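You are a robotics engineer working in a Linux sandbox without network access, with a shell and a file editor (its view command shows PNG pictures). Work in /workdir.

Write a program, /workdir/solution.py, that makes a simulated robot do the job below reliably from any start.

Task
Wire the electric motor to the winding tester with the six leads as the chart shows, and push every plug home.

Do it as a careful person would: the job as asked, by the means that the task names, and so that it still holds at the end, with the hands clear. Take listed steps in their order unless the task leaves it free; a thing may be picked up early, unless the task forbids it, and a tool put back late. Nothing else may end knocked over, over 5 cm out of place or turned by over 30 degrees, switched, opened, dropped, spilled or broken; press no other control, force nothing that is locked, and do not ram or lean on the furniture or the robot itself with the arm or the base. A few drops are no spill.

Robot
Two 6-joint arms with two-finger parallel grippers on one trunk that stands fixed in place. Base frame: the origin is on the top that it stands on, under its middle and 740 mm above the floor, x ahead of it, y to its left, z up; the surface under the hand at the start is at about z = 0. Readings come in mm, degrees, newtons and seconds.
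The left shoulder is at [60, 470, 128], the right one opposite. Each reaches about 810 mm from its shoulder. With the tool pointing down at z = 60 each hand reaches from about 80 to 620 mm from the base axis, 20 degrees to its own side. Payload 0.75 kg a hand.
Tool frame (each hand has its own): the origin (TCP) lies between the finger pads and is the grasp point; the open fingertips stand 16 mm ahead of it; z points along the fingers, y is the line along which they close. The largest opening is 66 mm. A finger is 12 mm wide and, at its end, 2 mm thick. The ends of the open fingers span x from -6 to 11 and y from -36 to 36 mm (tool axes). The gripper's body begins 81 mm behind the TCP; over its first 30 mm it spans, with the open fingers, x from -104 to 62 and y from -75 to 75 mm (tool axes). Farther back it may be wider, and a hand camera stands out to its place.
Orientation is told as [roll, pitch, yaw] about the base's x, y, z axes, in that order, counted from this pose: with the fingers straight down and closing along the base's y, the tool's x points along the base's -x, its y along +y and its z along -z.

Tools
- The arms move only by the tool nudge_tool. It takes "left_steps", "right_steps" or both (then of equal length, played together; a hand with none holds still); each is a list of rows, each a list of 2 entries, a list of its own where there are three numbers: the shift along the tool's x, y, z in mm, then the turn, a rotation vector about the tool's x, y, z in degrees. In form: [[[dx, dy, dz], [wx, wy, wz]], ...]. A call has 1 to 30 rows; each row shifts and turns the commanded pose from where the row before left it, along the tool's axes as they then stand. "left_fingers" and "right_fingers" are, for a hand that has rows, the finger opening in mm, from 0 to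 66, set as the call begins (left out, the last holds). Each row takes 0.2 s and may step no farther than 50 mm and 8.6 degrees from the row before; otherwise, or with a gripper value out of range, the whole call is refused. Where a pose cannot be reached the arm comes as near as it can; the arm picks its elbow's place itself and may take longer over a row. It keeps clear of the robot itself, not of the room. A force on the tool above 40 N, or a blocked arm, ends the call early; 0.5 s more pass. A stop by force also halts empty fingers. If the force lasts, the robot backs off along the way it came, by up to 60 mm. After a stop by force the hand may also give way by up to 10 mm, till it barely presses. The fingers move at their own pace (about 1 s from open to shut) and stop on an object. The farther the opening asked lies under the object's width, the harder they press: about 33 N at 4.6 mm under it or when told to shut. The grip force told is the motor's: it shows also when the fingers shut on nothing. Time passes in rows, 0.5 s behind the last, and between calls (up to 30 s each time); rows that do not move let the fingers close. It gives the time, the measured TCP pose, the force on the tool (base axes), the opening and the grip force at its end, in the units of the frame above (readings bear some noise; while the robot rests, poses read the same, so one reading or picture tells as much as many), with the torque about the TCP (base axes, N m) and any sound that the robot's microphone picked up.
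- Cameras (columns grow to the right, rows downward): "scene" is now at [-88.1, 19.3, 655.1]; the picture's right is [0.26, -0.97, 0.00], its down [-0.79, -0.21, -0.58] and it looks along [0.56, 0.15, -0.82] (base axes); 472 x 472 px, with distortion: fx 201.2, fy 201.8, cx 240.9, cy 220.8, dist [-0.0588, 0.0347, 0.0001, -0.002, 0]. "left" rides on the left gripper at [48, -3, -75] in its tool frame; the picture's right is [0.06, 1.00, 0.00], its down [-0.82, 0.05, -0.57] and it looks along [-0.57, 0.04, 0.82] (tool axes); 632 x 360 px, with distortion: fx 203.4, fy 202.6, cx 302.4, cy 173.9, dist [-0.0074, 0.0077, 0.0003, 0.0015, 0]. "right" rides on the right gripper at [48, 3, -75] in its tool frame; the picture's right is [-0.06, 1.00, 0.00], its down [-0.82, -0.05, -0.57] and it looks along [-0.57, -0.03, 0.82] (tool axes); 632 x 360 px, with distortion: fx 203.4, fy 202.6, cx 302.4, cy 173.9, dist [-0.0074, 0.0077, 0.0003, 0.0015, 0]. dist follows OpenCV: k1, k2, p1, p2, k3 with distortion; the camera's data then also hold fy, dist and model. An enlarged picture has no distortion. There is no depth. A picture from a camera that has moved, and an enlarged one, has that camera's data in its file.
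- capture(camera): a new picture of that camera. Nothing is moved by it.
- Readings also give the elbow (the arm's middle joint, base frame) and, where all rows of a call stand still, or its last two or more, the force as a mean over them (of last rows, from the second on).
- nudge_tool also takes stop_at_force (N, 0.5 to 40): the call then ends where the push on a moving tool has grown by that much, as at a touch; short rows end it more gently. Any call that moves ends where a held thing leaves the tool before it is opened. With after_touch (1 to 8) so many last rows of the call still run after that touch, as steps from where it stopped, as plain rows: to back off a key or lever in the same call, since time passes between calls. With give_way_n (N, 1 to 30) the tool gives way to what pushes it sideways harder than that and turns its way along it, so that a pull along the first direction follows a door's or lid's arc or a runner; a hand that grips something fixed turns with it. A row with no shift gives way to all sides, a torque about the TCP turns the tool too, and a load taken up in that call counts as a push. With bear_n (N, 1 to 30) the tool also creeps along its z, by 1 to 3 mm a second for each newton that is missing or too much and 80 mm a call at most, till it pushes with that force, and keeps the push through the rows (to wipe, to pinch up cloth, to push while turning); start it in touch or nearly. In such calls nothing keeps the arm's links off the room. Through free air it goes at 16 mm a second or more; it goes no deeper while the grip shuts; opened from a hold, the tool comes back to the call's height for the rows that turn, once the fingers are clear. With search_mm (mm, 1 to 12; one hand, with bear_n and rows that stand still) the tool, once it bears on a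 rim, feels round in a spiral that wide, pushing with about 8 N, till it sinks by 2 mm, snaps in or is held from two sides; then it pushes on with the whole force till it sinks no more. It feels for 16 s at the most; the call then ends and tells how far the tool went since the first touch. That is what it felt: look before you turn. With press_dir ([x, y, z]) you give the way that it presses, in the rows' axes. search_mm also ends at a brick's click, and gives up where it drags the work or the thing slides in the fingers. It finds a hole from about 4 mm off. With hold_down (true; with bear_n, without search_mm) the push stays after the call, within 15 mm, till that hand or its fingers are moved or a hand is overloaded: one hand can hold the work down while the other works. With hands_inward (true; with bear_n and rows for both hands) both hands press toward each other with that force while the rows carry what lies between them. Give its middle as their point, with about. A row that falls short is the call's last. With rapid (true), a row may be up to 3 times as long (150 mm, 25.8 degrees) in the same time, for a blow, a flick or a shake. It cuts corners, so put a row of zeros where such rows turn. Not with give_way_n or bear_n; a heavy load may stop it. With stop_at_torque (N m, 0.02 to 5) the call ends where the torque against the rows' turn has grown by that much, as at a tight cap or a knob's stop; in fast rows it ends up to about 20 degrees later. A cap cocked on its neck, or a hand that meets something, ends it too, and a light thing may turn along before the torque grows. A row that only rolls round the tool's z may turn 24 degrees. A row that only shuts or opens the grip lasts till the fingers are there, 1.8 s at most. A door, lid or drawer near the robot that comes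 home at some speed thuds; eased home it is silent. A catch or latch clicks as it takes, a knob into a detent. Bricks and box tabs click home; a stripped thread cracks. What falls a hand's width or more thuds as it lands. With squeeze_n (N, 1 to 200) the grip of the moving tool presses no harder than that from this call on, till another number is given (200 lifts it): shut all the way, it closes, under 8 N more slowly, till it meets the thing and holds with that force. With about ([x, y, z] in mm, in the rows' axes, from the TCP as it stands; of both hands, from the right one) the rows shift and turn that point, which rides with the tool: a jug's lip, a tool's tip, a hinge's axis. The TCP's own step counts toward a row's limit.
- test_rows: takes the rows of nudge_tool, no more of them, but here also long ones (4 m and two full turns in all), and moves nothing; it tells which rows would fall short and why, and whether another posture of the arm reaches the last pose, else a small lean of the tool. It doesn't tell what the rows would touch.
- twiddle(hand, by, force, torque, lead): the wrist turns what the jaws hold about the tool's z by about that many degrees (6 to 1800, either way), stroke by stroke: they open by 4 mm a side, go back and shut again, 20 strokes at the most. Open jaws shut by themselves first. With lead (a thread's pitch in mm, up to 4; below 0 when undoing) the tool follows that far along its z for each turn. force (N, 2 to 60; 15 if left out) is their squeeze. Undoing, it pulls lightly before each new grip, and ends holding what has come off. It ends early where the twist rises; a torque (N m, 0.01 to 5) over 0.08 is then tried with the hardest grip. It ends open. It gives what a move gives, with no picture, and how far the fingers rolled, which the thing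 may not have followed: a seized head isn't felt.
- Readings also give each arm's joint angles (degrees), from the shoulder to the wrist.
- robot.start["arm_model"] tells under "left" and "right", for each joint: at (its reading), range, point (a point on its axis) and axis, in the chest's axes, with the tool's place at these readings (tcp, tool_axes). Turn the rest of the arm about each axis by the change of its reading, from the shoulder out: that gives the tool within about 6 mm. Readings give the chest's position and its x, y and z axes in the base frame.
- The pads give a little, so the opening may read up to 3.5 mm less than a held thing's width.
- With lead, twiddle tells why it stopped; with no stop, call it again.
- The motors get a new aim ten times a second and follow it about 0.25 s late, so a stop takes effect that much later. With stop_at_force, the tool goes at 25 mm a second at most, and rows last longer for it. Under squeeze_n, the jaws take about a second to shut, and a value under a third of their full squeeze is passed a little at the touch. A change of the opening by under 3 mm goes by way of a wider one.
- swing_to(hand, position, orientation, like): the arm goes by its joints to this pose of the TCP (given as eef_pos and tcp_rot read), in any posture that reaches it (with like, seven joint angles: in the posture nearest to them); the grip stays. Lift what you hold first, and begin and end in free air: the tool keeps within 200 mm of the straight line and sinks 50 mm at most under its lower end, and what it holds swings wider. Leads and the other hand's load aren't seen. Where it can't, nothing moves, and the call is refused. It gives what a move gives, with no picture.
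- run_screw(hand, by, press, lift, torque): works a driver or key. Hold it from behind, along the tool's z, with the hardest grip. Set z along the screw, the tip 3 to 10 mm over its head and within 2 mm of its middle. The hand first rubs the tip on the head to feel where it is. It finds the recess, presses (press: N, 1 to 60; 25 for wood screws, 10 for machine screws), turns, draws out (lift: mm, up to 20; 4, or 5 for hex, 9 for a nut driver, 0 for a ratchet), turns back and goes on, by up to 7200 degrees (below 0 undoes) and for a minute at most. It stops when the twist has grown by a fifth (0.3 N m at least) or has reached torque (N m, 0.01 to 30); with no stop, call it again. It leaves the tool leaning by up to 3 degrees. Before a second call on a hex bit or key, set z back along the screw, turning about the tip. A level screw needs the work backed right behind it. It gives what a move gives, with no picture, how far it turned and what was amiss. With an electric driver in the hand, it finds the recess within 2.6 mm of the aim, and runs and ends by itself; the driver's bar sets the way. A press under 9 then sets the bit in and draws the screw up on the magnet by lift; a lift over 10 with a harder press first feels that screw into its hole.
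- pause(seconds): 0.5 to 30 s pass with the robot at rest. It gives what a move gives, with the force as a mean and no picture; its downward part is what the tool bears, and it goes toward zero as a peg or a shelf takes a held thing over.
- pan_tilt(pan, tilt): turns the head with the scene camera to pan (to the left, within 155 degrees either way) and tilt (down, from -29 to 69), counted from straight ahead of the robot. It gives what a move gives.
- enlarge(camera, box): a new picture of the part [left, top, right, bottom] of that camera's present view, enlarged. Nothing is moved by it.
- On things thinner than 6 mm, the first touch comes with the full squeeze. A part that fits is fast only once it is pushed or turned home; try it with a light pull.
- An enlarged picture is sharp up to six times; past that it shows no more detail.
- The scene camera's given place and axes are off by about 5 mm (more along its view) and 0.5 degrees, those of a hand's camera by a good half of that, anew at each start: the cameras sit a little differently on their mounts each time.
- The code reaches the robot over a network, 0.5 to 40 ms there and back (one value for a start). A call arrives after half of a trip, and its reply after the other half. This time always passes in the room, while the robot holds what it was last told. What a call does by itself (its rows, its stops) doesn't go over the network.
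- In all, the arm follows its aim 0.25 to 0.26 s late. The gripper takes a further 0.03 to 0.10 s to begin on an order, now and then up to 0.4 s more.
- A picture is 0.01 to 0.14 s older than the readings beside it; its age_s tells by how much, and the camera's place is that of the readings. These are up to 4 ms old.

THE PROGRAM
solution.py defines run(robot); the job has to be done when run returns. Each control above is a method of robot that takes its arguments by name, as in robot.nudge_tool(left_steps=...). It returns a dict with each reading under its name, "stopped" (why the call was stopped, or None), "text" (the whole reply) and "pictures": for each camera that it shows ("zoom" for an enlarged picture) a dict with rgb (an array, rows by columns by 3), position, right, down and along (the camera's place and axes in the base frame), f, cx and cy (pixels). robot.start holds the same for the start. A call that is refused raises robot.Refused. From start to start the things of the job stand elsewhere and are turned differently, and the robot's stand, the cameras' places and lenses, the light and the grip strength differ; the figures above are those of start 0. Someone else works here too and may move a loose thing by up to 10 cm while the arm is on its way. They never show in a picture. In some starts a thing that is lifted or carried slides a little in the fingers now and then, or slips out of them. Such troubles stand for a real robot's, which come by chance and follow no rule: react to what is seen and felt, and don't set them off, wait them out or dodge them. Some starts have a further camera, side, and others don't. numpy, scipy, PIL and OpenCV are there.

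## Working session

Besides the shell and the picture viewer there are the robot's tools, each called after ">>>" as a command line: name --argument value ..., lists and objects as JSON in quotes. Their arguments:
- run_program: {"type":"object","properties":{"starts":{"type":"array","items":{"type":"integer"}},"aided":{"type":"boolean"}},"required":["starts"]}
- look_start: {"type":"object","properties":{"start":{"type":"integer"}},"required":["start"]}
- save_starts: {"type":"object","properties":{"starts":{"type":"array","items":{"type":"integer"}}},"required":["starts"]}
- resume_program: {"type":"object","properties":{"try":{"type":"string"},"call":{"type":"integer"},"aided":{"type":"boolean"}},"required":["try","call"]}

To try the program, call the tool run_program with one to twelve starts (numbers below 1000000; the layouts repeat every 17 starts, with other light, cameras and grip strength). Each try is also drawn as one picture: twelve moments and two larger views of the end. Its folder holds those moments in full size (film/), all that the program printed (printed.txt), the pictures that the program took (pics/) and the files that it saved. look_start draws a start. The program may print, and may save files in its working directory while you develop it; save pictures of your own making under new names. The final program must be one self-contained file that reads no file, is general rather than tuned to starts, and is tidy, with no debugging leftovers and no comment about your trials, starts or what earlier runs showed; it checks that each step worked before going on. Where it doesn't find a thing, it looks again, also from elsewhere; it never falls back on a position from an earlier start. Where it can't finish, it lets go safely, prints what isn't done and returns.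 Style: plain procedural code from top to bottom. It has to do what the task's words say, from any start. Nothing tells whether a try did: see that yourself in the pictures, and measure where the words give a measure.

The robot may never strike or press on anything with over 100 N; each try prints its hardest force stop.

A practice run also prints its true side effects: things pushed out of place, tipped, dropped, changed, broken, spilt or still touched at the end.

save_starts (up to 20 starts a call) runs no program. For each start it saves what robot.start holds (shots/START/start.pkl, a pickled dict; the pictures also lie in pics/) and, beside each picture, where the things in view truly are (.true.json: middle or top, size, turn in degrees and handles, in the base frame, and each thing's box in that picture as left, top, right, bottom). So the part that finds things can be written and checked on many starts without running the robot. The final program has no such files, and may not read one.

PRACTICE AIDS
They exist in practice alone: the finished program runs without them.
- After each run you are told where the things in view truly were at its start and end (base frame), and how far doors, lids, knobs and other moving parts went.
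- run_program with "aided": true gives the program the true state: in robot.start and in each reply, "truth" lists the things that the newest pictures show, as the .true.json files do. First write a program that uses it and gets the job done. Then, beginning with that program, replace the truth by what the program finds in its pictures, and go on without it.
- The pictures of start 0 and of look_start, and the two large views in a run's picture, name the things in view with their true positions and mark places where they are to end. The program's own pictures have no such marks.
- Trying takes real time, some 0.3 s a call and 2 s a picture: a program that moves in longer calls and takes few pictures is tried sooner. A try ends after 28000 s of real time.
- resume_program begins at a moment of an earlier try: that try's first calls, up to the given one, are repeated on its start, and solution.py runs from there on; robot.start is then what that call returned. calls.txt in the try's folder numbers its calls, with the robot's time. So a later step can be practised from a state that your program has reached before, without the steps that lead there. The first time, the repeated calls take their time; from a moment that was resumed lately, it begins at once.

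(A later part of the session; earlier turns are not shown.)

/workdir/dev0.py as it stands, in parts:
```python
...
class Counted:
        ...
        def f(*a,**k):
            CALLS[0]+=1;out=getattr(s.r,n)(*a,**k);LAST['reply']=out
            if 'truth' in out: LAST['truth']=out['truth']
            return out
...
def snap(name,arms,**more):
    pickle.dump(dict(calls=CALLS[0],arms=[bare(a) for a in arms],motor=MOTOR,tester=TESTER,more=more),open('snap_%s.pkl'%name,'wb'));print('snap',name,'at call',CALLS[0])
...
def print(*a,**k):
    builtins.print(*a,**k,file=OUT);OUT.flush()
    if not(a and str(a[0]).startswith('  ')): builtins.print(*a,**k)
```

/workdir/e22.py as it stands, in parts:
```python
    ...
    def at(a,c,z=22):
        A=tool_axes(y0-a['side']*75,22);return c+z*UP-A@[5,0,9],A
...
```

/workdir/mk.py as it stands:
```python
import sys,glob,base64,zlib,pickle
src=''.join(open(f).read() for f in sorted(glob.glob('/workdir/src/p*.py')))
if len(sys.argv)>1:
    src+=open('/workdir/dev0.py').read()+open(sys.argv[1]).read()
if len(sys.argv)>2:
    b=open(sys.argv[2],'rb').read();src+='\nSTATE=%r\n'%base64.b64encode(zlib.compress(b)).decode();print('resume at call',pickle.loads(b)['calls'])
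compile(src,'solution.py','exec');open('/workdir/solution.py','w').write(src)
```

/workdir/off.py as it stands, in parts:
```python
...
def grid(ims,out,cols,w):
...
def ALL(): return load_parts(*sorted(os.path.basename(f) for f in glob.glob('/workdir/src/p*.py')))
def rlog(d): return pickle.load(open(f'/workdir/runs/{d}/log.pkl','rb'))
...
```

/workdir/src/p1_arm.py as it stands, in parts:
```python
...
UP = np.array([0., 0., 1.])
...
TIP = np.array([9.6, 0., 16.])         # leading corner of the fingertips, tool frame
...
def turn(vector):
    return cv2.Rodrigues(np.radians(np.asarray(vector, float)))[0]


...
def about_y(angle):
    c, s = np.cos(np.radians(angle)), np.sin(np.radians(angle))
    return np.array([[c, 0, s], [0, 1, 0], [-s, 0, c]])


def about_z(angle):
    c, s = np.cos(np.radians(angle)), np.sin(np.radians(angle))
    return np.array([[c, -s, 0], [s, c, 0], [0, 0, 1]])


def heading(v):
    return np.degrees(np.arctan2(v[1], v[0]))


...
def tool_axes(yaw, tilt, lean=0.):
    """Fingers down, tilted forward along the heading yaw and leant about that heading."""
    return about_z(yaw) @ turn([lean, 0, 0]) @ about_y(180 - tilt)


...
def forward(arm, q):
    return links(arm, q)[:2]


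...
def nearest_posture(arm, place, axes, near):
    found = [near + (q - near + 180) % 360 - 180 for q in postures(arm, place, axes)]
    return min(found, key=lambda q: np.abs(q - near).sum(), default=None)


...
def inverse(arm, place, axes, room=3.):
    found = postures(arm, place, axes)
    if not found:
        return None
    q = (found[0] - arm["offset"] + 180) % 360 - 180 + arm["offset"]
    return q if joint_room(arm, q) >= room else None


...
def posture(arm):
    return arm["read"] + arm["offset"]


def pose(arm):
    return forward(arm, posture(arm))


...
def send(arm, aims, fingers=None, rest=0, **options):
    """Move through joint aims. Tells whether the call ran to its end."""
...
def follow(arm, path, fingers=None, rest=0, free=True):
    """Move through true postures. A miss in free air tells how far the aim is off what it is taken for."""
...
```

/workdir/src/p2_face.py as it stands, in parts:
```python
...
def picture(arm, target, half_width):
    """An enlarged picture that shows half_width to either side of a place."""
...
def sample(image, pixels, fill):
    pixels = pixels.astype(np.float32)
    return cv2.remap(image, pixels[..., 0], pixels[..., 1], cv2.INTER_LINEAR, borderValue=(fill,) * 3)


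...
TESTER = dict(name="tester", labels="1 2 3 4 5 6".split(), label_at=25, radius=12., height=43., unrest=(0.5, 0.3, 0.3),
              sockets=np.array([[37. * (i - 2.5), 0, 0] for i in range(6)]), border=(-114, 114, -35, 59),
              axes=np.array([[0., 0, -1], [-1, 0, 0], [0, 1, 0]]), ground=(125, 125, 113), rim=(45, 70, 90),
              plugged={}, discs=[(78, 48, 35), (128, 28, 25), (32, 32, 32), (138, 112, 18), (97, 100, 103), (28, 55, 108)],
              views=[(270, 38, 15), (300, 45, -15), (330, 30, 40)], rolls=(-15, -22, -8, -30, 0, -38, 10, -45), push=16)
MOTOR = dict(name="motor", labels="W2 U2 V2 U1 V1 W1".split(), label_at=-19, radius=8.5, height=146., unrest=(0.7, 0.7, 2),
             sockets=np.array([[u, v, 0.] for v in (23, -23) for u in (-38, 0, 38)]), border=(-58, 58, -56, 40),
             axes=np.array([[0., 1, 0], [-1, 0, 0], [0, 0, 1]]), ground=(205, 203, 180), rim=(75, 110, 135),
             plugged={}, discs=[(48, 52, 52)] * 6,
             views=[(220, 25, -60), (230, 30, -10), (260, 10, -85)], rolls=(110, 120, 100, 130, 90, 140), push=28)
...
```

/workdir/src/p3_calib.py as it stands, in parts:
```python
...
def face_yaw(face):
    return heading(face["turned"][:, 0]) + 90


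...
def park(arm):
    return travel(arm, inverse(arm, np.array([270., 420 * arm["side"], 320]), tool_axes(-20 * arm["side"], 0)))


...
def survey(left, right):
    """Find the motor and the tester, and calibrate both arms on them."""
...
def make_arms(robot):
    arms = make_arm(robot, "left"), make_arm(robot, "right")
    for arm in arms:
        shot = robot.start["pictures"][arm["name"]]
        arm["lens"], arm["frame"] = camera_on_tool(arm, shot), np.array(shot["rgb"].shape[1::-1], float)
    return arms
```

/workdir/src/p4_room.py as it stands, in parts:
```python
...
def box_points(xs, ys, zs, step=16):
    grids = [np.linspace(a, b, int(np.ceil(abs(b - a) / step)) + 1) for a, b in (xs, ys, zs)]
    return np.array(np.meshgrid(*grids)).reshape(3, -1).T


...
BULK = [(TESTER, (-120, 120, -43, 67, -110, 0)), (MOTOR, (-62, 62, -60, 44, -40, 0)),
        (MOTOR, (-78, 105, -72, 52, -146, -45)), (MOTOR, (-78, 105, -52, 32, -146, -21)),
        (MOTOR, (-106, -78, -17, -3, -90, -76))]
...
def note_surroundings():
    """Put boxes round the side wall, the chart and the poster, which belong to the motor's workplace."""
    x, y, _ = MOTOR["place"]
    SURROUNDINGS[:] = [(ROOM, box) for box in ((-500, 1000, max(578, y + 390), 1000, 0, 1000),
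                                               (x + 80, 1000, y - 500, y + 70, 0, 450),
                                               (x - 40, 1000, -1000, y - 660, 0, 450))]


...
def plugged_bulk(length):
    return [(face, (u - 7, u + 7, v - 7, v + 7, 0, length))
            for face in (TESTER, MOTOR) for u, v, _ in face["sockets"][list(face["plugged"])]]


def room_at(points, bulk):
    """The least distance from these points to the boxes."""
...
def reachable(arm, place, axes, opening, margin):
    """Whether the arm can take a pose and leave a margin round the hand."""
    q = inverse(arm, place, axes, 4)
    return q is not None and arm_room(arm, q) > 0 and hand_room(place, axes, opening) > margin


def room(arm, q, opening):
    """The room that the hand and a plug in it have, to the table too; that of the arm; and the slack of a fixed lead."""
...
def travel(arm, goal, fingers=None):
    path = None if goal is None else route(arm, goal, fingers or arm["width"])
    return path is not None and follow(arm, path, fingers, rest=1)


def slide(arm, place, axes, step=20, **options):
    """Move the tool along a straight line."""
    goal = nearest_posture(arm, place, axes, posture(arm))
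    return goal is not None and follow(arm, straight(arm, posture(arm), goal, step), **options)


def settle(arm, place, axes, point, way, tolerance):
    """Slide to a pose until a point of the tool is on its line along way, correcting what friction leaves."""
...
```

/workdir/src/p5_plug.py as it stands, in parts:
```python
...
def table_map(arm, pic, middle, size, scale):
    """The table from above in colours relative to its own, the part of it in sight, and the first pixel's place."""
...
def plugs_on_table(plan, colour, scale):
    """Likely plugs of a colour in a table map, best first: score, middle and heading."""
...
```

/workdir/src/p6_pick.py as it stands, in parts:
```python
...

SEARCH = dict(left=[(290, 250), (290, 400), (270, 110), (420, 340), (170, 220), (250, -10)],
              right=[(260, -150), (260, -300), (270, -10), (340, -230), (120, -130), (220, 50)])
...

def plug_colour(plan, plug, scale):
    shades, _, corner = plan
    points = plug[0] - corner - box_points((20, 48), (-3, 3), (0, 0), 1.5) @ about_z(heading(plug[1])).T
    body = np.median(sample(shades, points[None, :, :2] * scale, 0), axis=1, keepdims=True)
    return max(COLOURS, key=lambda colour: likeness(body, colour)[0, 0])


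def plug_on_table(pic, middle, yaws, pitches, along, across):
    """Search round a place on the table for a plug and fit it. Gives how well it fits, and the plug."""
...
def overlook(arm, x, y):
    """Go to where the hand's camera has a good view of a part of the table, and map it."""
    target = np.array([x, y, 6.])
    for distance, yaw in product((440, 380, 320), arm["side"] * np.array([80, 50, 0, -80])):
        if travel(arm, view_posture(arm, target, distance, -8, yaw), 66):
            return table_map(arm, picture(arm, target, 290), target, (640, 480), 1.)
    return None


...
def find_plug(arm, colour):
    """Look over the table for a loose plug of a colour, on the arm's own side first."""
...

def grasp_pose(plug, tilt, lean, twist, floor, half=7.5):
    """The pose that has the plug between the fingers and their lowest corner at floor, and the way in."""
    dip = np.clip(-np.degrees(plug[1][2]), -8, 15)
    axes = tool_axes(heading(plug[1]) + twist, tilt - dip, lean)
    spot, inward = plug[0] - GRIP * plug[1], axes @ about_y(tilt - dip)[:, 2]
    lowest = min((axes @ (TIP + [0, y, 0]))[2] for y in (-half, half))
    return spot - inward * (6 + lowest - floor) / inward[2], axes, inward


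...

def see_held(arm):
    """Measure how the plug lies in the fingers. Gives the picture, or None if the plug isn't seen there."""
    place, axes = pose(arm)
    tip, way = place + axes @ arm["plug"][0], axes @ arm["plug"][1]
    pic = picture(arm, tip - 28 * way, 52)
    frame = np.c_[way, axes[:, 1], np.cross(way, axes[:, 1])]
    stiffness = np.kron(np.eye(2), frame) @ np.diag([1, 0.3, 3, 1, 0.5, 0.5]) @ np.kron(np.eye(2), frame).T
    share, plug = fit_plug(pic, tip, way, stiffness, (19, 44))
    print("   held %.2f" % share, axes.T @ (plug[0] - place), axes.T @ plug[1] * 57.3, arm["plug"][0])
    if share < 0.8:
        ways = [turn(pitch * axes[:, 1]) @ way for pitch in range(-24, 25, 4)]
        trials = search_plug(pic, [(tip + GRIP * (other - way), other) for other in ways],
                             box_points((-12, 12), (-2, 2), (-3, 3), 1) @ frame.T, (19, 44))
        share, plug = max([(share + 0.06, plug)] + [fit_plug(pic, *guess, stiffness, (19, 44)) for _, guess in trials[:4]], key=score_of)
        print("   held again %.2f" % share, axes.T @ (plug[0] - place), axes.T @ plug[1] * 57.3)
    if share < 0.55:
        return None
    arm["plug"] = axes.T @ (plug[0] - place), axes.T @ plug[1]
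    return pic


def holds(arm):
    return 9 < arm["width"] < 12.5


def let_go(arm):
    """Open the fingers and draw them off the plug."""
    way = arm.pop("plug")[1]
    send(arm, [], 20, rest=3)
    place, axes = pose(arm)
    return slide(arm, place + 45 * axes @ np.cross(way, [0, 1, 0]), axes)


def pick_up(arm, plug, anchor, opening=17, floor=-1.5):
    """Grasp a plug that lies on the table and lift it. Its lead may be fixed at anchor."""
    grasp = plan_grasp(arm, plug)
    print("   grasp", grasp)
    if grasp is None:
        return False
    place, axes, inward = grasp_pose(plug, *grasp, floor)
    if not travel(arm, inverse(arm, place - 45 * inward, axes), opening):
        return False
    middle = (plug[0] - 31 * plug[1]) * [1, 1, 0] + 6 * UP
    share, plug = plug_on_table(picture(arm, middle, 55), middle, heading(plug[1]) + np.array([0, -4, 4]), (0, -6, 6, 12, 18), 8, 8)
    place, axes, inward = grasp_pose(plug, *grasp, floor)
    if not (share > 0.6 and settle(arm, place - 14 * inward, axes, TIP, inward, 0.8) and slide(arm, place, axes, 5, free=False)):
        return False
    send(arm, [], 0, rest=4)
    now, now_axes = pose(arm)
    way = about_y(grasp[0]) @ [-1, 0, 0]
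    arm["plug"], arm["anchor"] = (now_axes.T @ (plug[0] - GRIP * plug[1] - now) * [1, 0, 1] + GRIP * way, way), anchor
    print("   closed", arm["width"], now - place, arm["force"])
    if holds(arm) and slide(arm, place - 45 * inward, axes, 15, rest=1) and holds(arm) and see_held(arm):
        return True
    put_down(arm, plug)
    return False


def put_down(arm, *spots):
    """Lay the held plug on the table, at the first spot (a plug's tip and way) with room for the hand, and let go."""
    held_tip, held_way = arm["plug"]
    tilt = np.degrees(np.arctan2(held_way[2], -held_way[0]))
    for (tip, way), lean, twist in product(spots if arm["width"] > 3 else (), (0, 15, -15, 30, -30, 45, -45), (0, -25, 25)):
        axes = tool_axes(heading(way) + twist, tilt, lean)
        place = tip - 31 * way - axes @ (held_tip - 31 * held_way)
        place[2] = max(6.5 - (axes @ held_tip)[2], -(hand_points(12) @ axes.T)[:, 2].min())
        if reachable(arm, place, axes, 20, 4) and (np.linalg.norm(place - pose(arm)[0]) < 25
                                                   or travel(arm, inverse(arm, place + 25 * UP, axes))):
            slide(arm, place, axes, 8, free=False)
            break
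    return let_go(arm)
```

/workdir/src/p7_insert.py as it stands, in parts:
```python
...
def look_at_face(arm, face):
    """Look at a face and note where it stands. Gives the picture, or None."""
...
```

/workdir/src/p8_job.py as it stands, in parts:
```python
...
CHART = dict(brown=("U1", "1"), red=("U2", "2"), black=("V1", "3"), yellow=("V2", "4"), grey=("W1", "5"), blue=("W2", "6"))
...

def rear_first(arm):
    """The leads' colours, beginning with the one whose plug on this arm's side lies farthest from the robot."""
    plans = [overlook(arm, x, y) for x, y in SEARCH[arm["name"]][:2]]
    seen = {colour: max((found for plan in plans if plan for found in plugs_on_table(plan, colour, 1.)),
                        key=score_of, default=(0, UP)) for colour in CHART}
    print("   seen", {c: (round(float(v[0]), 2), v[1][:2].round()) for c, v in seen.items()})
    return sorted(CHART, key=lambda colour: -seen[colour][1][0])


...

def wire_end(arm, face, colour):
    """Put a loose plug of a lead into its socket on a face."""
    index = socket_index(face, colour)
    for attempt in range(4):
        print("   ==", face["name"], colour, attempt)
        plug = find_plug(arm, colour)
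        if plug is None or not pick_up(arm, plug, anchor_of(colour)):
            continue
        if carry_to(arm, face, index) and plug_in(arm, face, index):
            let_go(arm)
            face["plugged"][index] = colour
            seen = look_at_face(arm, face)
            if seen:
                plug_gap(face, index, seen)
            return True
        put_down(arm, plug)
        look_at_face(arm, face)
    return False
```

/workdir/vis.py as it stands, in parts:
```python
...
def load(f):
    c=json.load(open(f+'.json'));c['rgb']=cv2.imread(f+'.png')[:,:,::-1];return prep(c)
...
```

```bash
cd /workdir
python - <<'E'
p='src/p6_pick.py';s=open(p).read()
a=s.index('SEARCH = dict');b=s.index('def plug_colour')
s=s[:a]+'''SEARCH = dict(left=[(310, 270), (330, 440), (290, 110), (420, 360), (200, 380), (250, -30)],
              right=[(320, -150), (300, -300), (300, 0), (160, -200), (390, -230), (250, 100)])
ON_TABLE = np.diag([0.01, 0.01, 1, 0.1, 0.1, 0.01])
GRIP, NECK = 33., 57.                  # where along a plug it is held to plug it in, and to lay it elsewhere
TILT = 28                              # of the fingers toward the pin of a plug that they hold


'''+s[b:]
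s=s.replace('''            return table_map(arm, picture(arm, target, 290), target, (640, 480), 1.)
''','''            arm["plan"] = table_map(arm, picture(arm, target, 290), target, (640, 480), 1.)
            return arm["plan"]
''')
a=s.index('def grasp_pose');b=s.index('def see_held')
s=s[:a]+'''def grasp_pose(plug, grip, tilt, lean, twist, floor):
    """The pose that has the plug between the fingers and their lowest corner at floor, and the way in."""
    dip = np.clip(-np.degrees(plug[1][2]), -8, 15)
    axes = tool_axes(heading(plug[1]) + twist, tilt - dip, lean)
    spot, inward = plug[0] - grip * plug[1], axes @ about_y(tilt - dip)[:, 2]
    half = 7.5 if grip == GRIP else 3.5
    lowest = min((axes @ (TIP + [0, y, 0]))[2] for y in (-half, half))
    return spot - inward * (6 + lowest - floor) / inward[2], axes, inward


def plan_grasp(arm, plug, grip):
    """The most upright grasp that the arm can reach and the hand has room for: tilt, lean and twist."""
    if grip == GRIP:
        grasps = product((TILT, 24, 34, 20), (0, 8, -8, 15, -15), (0, -10, 10))
    else:
        grasps = product((TILT, 18, 8, -8), (0, *np.outer((10, 17, 24, 31, 38, 45), (1, -1)).ravel()), (0, -12, 12, -24, 24))
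    for grasp in sorted(grasps, key=lambda g: abs(g[0] - TILT) * (2 if grip == GRIP else 0.3) + abs(g[1]) + 1.3 * abs(g[2])):
        place, axes, inward = grasp_pose(plug, grip, *grasp, 0)
        if all(reachable(arm, place - back * inward, axes, 18, 6) for back in (0, 45)):
            return grasp
    return None


def free_spots(arm, plug):
    """Places near a plug where it would lie clear of other things, best first."""
    shades, free, corner = arm["plan"]
    bare = free & (np.abs(cv2.GaussianBlur(shades, (0, 0), 1)).max(2) < 0.25)
    clear, way = cv2.distanceTransform(bare.astype(np.uint8), cv2.DIST_L2, 3), np.array([0., arm["side"], 0])
    spots = []
    for shift in box_points((-200, 200), (-80, 80), (0, 0), 10):
        line = (plug[0] + shift) * [1, 1, 0] + 6 * UP - np.arange(0, 76, 5)[:, None] * way
        gap = sample(clear, (line - corner)[None, :, :2], 0).min()
        if room_at(line, BULK + plugged_bulk(50)) > 75:
            spots.append((min(gap, 20) - 0.04 * np.linalg.norm(shift), (line[0], way)))
    return [spot for _, spot in sorted(spots, key=score_of, reverse=True)[:30]]


'''+s[b:]
a=s.index('def pick_up');b=s.index('def put_down')
s=s[:a]+'''def take(arm, plug, grip, anchor, opening=16, floor=-1.8):
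    """Shut the fingers on a plug that lies on the table and lift it. Its lead may be fixed at anchor."""
    grasp = plan_grasp(arm, plug, grip)
    print("   grasp", grip, grasp)
    if grasp is None:
        return False
    place, axes, inward = grasp_pose(plug, grip, *grasp, floor)
    if not travel(arm, inverse(arm, place - 45 * inward, axes), opening):
        return False
    middle = (plug[0] - 31 * plug[1]) * [1, 1, 0] + 6 * UP
    share, plug = plug_on_table(picture(arm, middle, 55), middle, heading(plug[1]) + np.array([0, -4, 4]), (0, -6, 6, 12, 18), 8, 8)
    place, axes, inward = grasp_pose(plug, grip, *grasp, floor)
    if not (share > 0.6 and settle(arm, place - 14 * inward, axes, TIP, inward, 0.8) and slide(arm, place, axes, 5, free=False)):
        return False
    send(arm, [], 0, rest=4)
    now, now_axes = pose(arm)
    way = about_y(grasp[0]) @ [-1, 0, 0]
    arm["plug"], arm["anchor"] = (now_axes.T @ (plug[0] - grip * plug[1] - now) * [1, 0, 1] + grip * way, way), anchor
    print("   closed", arm["width"], now - place, arm["force"])
    if slide(arm, place - 45 * inward, axes, 15, rest=1) and arm["width"] > 2:
        return True
    let_go(arm)
    return False


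def pick_up(arm, plug, anchor):
    """Pick a plug up so that it can be plugged in. Where that fails, it is laid where it is easier to get at."""
    grip = NECK if plan_grasp(arm, plug, GRIP) is None else GRIP
    if not take(arm, plug, grip, anchor):
        return False
    if grip == GRIP and holds(arm) and see_held(arm):
        return True
    put_down(arm, *free_spots(arm, plug), plug)
    return False


'''+s[b:]
open(p,'w').write(s)

p='src/p8_job.py';s=open(p).read()
a=s.index('def rear_first');b=s.index('def wire_end')
s=s[:a]+'''def loose_plugs(arm):
    """The middle of each lead's plug on this arm's side, for those that are seen, the farthest from the robot first."""
    plans = [overlook(arm, x, y) for x, y in SEARCH[arm["name"]][:2]]
    seen = {colour: max((found for plan in plans if plan for found in plugs_on_table(plan, colour, 1.)),
                        key=score_of, default=(0, UP)) for colour in CHART}
    print("   seen", {c: (round(float(v[0]), 2), v[1][:2].round()) for c, v in seen.items()})
    return {colour: seen[colour][1] for colour in sorted(CHART, key=lambda colour: -seen[colour][1][0]) if seen[colour][0]}


def motor_lean():
    return np.degrees(np.arccos(MOTOR["turned"][2, 2]))


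def tipping_poses(angle):
    """Poses of a hand that comes up to the motor's terminal box and tips the motor back over its rear foot."""
    axes, right = tool_axes(face_yaw(MOTOR), 55), MOTOR["turned"][:, 0]
    edge, touch = (MOTOR["place"] + MOTOR["turned"] @ point for point in ([0, 52, -146], [5, -58.5, -18]))
    points = [touch - 25 * MOTOR["turned"][:, 1]] + [edge + turn(-part * angle * right) @ (touch - edge) for part in (0, 0.33, 0.67, 1)]
    return [(point - 16 * axes[:, 2], axes) for point in points]


def free_lead(left, right, colour, far_end, angle):
    """Tip the motor off a lead that it stands on, and draw the lead toward the robot by its right plug."""
    plug = find_plug(right, colour)
    if plug is None or not take(right, plug, NECK, None):
        return
    spots = free_spots(right, plug)
    poses = tipping_poses(angle) if look_at_face(left, MOTOR) else []
    if poses and travel(left, inverse(left, *poses[0]), 44):
        path = [nearest_posture(left, *one, posture(left)) for one in poses]
        if follow(left, path[1:], rest=2, free=False):
            print("   tipped", pose(left)[0] - poses[-1][0], left["force"], left["heard"])
            axes = tool_axes(-70, -10)
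            for bearing in (234, 238, 242, 246, 250):
                goal = inverse(right, far_end + 560 * about_z(bearing)[:, 0] + 90 * UP, axes)
                if goal is not None and pose(right)[0] is not None and forward(right, goal)[0][0] > 160 and travel(right, goal):
                    break
            print("   drawn", bearing, pose(right)[0], right["force"], right["width"])
        follow(left, path[-2::-1], rest=1, free=False)
    park(left)
    put_down(right, *spots, plug)


'''+s[b:]
open(p,'w').write(s)
E
cat > e23.py <<'E'
def experiment(robot):
    L,R=make_arms(robot)
    survey(L,R);snap('survey',(L,R))
    p0,y0=MOTOR['place'].copy(),face_yaw(MOTOR)
    print('lean %.2f'%motor_lean(),MOTOR['place'],y0)
    colour,far=next(iter(loose_plugs(L).items()));print(colour,far)
    free_lead(L,R,colour,far,4.5)
    park(R)
    look_at_face(L,MOTOR);print('lean %.2f'%motor_lean(),MOTOR['place']-p0,round(face_yaw(MOTOR)-y0,1),L['heard'])
    overlook(L,320,250)
E
python mk.py e23.py; cat > t30.py <<'E'
from off import *
G=ALL();globals().update(G);G['print']=lambda *a,**k:0
np.set_printoptions(precision=0,suppress=True,linewidth=220)
C=pickle.load(open('cal.pkl','rb'))
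class R: pass
for s in range(16):
    r=R();r.start=pickle.load(open(f'shots/{s}/start.pkl','rb'));L,Rr=make_arms(r)
    for f,n in((MOTOR,'motor'),(TESTER,'tester')): f['place'],f['turned']=C[s][n][:2];f['plugged']={}
    note_surroundings()
    def rm(a,q,o=44): return 'xx' if q is None else '%d/%d'%tuple(room(a,q,o)[:2])
    P=tipping_poses(4.5);q=inverse(L,*P[0])
    far=MOTOR['place']*[1,1,0]+[-50,200,0]
    print(s,[rm(L,inverse(L,*p)) for p in P[::4]],q,[rm(Rr,inverse(Rr,far+560*about_z(b)[:,0]+90*UP,tool_axes(-70,-10))) for b in(234,242,250)])
E
python t30.py
```

```text
0 ['23/109', '-9/124'] [ -45.   -5.  131.   79.   34. -104.] ['74/283', '74/228', '74/178']
1 ['23/93', '-9/101'] [ -59.   10.  113.   70.   48. -105.] ['74/307', '74/249', '74/194']
2 ['23/103', '-10/115'] [ -52.   -4.  131.   76.   42. -108.] ['74/315', '74/258', '74/203']
3 ['23/113', '-9/120'] [ -60.   14.  106.   68.   51. -103.] ['74/307', '74/251', '74/197']
4 ['23/104', '-9/108'] [ -65.   12.  110.   66.   57. -108.] ['74/318', '74/261', '74/206']
5 ['23/70', '-9/82'] [ -54.    5.  119.   75.   38. -102.] ['74/279', '74/224', '73/175']
6 ['23/70', '-9/77'] [ -67.    4.  120.   69.   53. -110.] ['74/294', '74/245', '74/192']
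7 ['23/109', '-9/114'] [ -62.   13.  108.   68.   53. -105.] ['74/306', '74/246', '74/192']
8 ['23/80', '-9/91'] [ -56.    7.  116.   73.   40. -102.] ['74/308', '74/254', '74/202']
9 ['23/76', '-9/85'] [ -59.    6.  118.   70.   50. -107.] ['74/309', '74/254', '74/201']
10 ['23/79', '-9/89'] [ -56.    7.  116.   72.   43. -103.] ['74/310', '74/257', '74/205']
11 ['23/87', '-9/94'] [ -62.    8.  115.   69.   51. -107.] ['74/315', '74/259', '74/205']
12 ['23/108', '-9/113'] [ -61.   13.  108.   68.   53. -105.] ['74/316', '74/258', '74/202']
13 ['23/93', '-9/104'] [ -52.    3.  121.   74.   42. -105.] ['74/288', '74/230', '74/179']
14 ['23/84', '-9/93'] [ -58.    8.  116.   72.   45. -105.] ['74/319', '74/265', '74/211']
15 ['23/66', '-9/72'] [ -69.    0.  124.   67.   57. -112.] ['74/276', '74/265', '74/209']
```

>>> run_program --starts '[2,10,0,8]'

```text
start 2: the program ran to its end; ended at 94 s after 53 calls; force stops 0; side effects: none; picture: runs/029_start2/film.png
truly, at the start (base frame, mm): grey lead middle [193.0, 131.0, 2.0]; grey plug middle [179.0, 412.0, 6.0], turned -178.0 degrees; grey plug middle [208.0, -149.0, 6.0], turned -178.0 degrees; red lead middle [239.0, 149.0, 2.0]; red plug middle [239.0, 430.0, 6.0], turned 179.0 degrees; red plug middle [240.0, -132.0, 6.0], turned 179.0 degrees; brown lead middle [284.0, 59.0, 2.0]; brown plug middle [286.0, 340.0, 6.0], turned 178.0 degrees; brown plug middle [283.0, -222.0, 6.0], turned 178.0 degrees; blue lead middle [317.0, 197.0, 2.0]; blue plug middle [322.0, 478.0, 6.0], turned 178.0 degrees; blue plug middle [314.0, -84.0, 6.0], turned 178.0 degrees; black lead middle [331.0, 75.0, 2.0]; black plug middle [344.0, 356.0, 6.0], turned 176.0 degrees; black plug middle [318.0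, -206.0, 6.0], turned 176.0 degrees; yellow lead middle [433.0, 171.0, 3.0]
truly, at the end (base frame, mm): grey lead middle [193.0, 131.0, 2.0]; grey plug middle [179.0, 412.0, 6.0], turned -178.0 degrees; grey plug middle [208.0, -149.0, 6.0], turned -179.0 degrees; red lead middle [239.0, 149.0, 2.0]; red plug middle [239.0, 430.0, 6.0], turned 179.0 degrees; red plug middle [240.0, -132.0, 6.0], turned 179.0 degrees; brown lead middle [284.0, 59.0, 2.0]; brown plug middle [286.0, 340.0, 6.0], turned 178.0 degrees; brown plug middle [283.0, -222.0, 6.0], turned 178.0 degrees; blue lead middle [317.0, 197.0, 2.0]; blue plug middle [322.0, 478.0, 6.0], turned 178.0 degrees; blue plug middle [314.0, -84.0, 6.0], turned 178.0 degrees; black lead middle [331.0, 75.0, 2.0]; black plug middle [344.0, 356.0, 6.0], turned 176.0 degrees; black plug middle [318.0, -206.0, 6.0], turned 176.0 degrees; yellow lead middle [353.0, 145.0, 5.0]
snap survey at call 23
lean 2.50 [480.25 266.94 147.94] 1.3226842288286065
yellow [447.5 445.5   6. ]
lean 3.06 [ 2.43 -2.71  0.18] 0.5

start 10: the program ran to its end; ended at 94 s after 51 calls; force stops 0; side effects: none; picture: runs/029_start10/film.png
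truly, at the start (base frame, mm): grey lead middle [210.0, 33.0, 2.0]; grey plug middle [198.0, 314.0, 6.0], turned -178.0 degrees; grey plug middle [223.0, -248.0, 6.0], turned -178.0 degrees; red lead middle [176.0, -2.0, 3.0]; red plug middle [246.0, 268.0, 6.0], turned 170.0 degrees; red plug middle [149.0, -277.0, 6.0], turned -178.0 degrees; brown lead middle [270.0, 8.0, 2.0]; brown plug middle [285.0, 289.0, 6.0], turned 176.0 degrees; brown plug middle [257.0, -272.0, 6.0], turned 176.0 degrees; blue lead middle [311.0, 76.0, 2.0]; blue plug middle [319.0, 356.0, 6.0], turned 179.0 degrees; blue plug middle [291.0, -204.0, 6.0], turned 173.0 degrees; black lead middle [334.0, -34.0, 2.0]; black plug middle [336.0, 245.0, 6.0], turned -174.0 degrees; black plug middle [315.0, -313.0, 6.0], turned 176.0 degrees; yellow lead middle [464.0, 143.0, 2.0]
truly, at the end (base frame, mm): grey lead middle [210.0, 33.0, 2.0]; grey plug middle [198.0, 314.0, 6.0], turned -178.0 degrees; grey plug middle [223.0, -248.0, 6.0], turned -178.0 degrees; red lead middle [176.0, -2.0, 3.0]; red plug middle [246.0, 268.0, 6.0], turned 170.0 degrees; red plug middle [149.0, -277.0, 6.0], turned -178.0 degrees; brown lead middle [270.0, 8.0, 2.0]; brown plug middle [285.0, 289.0, 6.0], turned 176.0 degrees; brown plug middle [257.0, -272.0, 6.0], turned 176.0 degrees; blue lead middle [311.0, 76.0, 2.0]; blue plug middle [319.0, 356.0, 6.0], turned 179.0 degrees; blue plug middle [291.0, -204.0, 6.0], turned 173.0 degrees; black lead middle [341.0, -14.0, 2.0]; black plug middle [336.0, 265.0, 6.0], turned -173.0 degrees; black plug middle [344.0, -292.0, 6.0], turned -177.0 degrees; yellow lead middle [465.0, 142.0, 2.0]
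snap survey at call 23
lean 1.84 [516.08 172.81 147.08] -3.330636341142821
black [336.5 244.5   6. ]
lean 1.85 [ 6.34 -2.51  0.01] -0.4

start 0: the program ran to its end; ended at 65 s after 35 calls; force stops 0; side effects: none; picture: runs/029_start0/film.png
truly, at the start (base frame, mm): grey lead middle [173.0, 109.0, 2.0]; grey plug middle [213.0, 387.0, 6.0], turned 171.0 degrees; grey plug middle [134.0, -169.0, 6.0], turned 170.0 degrees; red lead middle [219.0, 118.0, 2.0]; red plug middle [248.0, 397.0, 6.0], turned 173.0 degrees; red plug middle [190.0, -162.0, 6.0], turned 173.0 degrees; brown lead middle [284.0, 126.0, 2.0]; brown plug middle [293.0, 407.0, 6.0], turned 177.0 degrees; brown plug middle [277.0, -155.0, 6.0], turned 177.0 degrees; blue lead middle [324.0, 240.0, 2.0]; blue plug middle [337.0, 521.0, 6.0], turned 177.0 degrees; blue plug middle [314.0, -41.0, 6.0], turned 177.0 degrees; black lead middle [393.0, 23.0, 2.0]; black plug middle [358.0, 302.0, 6.0], turned -174.0 degrees; black plug middle [428.0, -256.0, 6.0], turned -174.0 degrees; yellow lead middle [438.0, 172.0, 3.0]
truly, at the end (base frame, mm): grey lead middle [173.0, 109.0, 2.0]; grey plug middle [213.0, 387.0, 6.0], turned 171.0 degrees; grey plug middle [134.0, -169.0, 6.0], turned 170.0 degrees; red lead middle [219.0, 118.0, 2.0]; red plug middle [248.0, 397.0, 6.0], turned 173.0 degrees; red plug middle [190.0, -162.0, 6.0], turned 173.0 degrees; brown lead middle [284.0, 126.0, 2.0]; brown plug middle [293.0, 407.0, 6.0], turned 177.0 degrees; brown plug middle [277.0, -155.0, 6.0], turned 177.0 degrees; blue lead middle [324.0, 240.0, 2.0]; blue plug middle [337.0, 521.0, 6.0], turned 177.0 degrees; blue plug middle [314.0, -41.0, 6.0], turned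 177.0 degrees; black lead middle [393.0, 23.0, 2.0]; black plug middle [358.0, 302.0, 6.0], turned -174.0 degrees; black plug middle [428.0, -256.0, 6.0], turned -174.0 degrees; yellow lead middle [438.0, 172.0, 3.0]
snap survey at call 23
lean 2.10 [511.3  268.23 147.  ] -3.0461552657610014
yellow [479.5 448.5   6. ]
lean 2.15 [-0.46 -0.48 -0.43] -0.1

start 8: the program ran to its end; ended at 112 s after 54 calls; force stops 0; side effects: none; picture: runs/029_start8/film.png
truly, at the start (base frame, mm): grey lead middle [174.0, -64.0, 2.0]; grey plug middle [109.0, 209.0, 6.0], turned -168.0 degrees; grey plug middle [239.0, -337.0, 6.0], turned -168.0 degrees; red lead middle [244.0, 78.0, 3.0]; red plug middle [245.0, 358.0, 6.0], turned 178.0 degrees; red plug middle [224.0, -201.0, 6.0], turned 174.0 degrees; brown lead middle [231.0, -21.0, 2.0]; brown plug middle [175.0, 252.0, 6.0], turned -173.0 degrees; brown plug middle [286.0, -295.0, 6.0], turned -173.0 degrees; blue lead middle [312.0, 94.0, 2.0]; blue plug middle [316.0, 375.0, 6.0], turned 178.0 degrees; blue plug middle [309.0, -187.0, 6.0], turned 178.0 degrees; black lead middle [353.0, 48.0, 2.0]; black plug middle [350.0, 329.0, 6.0], turned 179.0 degrees; black plug middle [356.0, -233.0, 6.0], turned 179.0 degrees; yellow lead middle [429.0, 51.0, 2.0]
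truly, at the end (base frame, mm): grey lead middle [174.0, -64.0, 2.0]; grey plug middle [109.0, 209.0, 6.0], turned -168.0 degrees; grey plug middle [239.0, -337.0, 6.0], turned -168.0 degrees; red lead middle [244.0, 78.0, 3.0]; red plug middle [245.0, 358.0, 6.0], turned 178.0 degrees; red plug middle [224.0, -201.0, 6.0], turned 174.0 degrees; brown lead middle [231.0, -21.0, 2.0]; brown plug middle [175.0, 252.0, 6.0], turned -173.0 degrees; brown plug middle [286.0, -295.0, 6.0], turned -173.0 degrees; blue lead middle [311.0, 94.0, 2.0]; blue plug middle [316.0, 375.0, 6.0], turned 178.0 degrees; blue plug middle [309.0, -187.0, 6.0], turned 178.0 degrees; black lead middle [352.0, 48.0, 2.0]; black plug middle [350.0, 329.0, 6.0], turned 179.0 degrees; black plug middle [356.0, -233.0, 6.0], turned 179.0 degrees; yellow lead middle [347.0, -85.0, 7.0]
snap survey at call 23
lean 1.40 [515.31 158.98 146.73] -6.4060573235389455
yellow [452.5 323.5   6. ]
lean 0.15 [ 5.32 -2.54 -1.21] -0.3
```

```bash
cd /workdir && for s in 2 10 0 8; do echo == $s; grep -v '\[pic' runs/029_start$s/out.txt | tail -n +4 | grep -v 'on table'| cut -c1-250 | sed 's/array//g'; done; python - <<'E'
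from off import *
import numpy as np,cv2
ims=[]
for r,ks in (('029_start2',[-1]),('029_start10',[10,11]),('029_start8',[-1])):
    P=[e for e in rlog(r) if e['tag']=='pic']
    ims+=[P[k]['pic']['image'] for k in ks]
for k in (7,8): ims.append(cv2.imread(sorted(glob.glob('runs/029_start2/film/*.png'))[k])[...,::-1])
grid(ims,'a',3,620)
E
```

```text
== 2
   seen {'brown': (0.44, ([286., 340.])), 'red': (0.46, ([238., 428.])), 'black': (0.38, ([344., 354.])), 'yellow': (0.37, ([448., 446.])), 'grey': (0.47, ([180., 422.])), 'blue': (0.5, ([320., 476.]))}
yellow [447.5 445.5   6. ]
   candidate 0.46 [ 403.5 -102.5    6. ] 270.0
   grasp 57.0 (28, np.int64(31), 12)
   closed 4.7 [1.38 0.79 2.33] [-2.6 -2.4  3.2]
   face 1.00 of 0.95 [-0.2   0.77 -0.01] [0.19 0.01 0.05]
   tipped [-5.17  0.61 -5.11] [-17.    8.1   0.6] 
   drawn 242 [192.37 -48.05  97.92] [ 7.7 11.9 -2.1] 2.5
   face 1.00 of 0.96 [ 2.64 -3.47  0.19] [0.36 0.04 0.5 ]
lean 3.06 [ 2.43 -2.71  0.18] 0.5 
== 10
   seen {'brown': (0.39, ([284., 288.])), 'red': (0.39, ([246., 268.])), 'black': (0.37, ([336., 244.])), 'yellow': (0.0, ([0., 0.])), 'grey': (0.52, ([198., 326.])), 'blue': (0.5, ([320., 356.]))}
black [336.5 244.5   6. ]
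   candidate 0.45 [ 315.5 -307.5    6. ] 270.0
   grasp 57.0 (28, 0, 0)
   closed 6.3 [-0.67  0.18  0.05] [ 0.1  3.8 13.2]
   face 1.00 of 0.94 [ 0.13 -0.37  0.08] [-0.03  0.05  0.05]
   tipped [-7.77 -2.98 -5.99] [-20.8   9.6   0.9] 
   drawn 250 [ 316.17 -284.4    60.16] [-0.8  1.  -3.9] 5.9
   face 1.00 of 0.96 [ 6.21 -2.14 -0.07] [ 0.01 -0.04 -0.42]
lean 1.85 [ 6.34 -2.51  0.01] -0.4 
== 0
   seen {'brown': (0.44, ([288., 408.])), 'red': (0.41, ([244., 398.])), 'black': (0.33, ([354., 302.])), 'yellow': (0.36, ([480., 448.])), 'grey': (0.51, ([214., 400.])), 'blue': (0.44, ([332., 520.]))}
yellow [479.5 448.5   6. ]
   candidate 0.46 [ 388.5 -104.5    6. ] 258.0
   grasp 57.0 (-8, np.int64(38), 0)
   face 0.99 of 0.94 [-0.46 -0.48 -0.43] [-0.04  0.06 -0.06]
lean 2.15 [-0.46 -0.48 -0.43] -0.1 
== 8
   seen {'brown': (0.55, ([180., 248.])), 'red': (0.48, ([248., 354.])), 'black': (0.51, ([354., 326.])), 'yellow': (0.33, ([452., 324.])), 'grey': (0.38, ([112., 222.])), 'blue': (0.58, ([320., 370.]))}
yellow [452.5 323.5   6. ]
   candidate 0.42 [ 419.5 -229.5    6. ] 264.0
   grasp 57.0 (28, np.int64(45), 0)
   closed 4.6 [0.89 2.64 1.6 ] [-4.2 -2.9  4.1]
   face 1.00 of 0.94 [-0.09  0.06  0.13] [-0.01  0.01 -0.03]
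   tipped [-9.33 -0.21 -6.79] [-15.9   7.9  -1.3] 
   drawn 242 [ 190.24 -172.78   96.97] [0.9 0.  3.3] 4.6
   face 1.00 of 0.95 [ 5.42 -2.6  -1.34] [-0.14 -1.51 -0.31]
lean 0.15 [ 5.32 -2.54 -1.21] -0.3 
```

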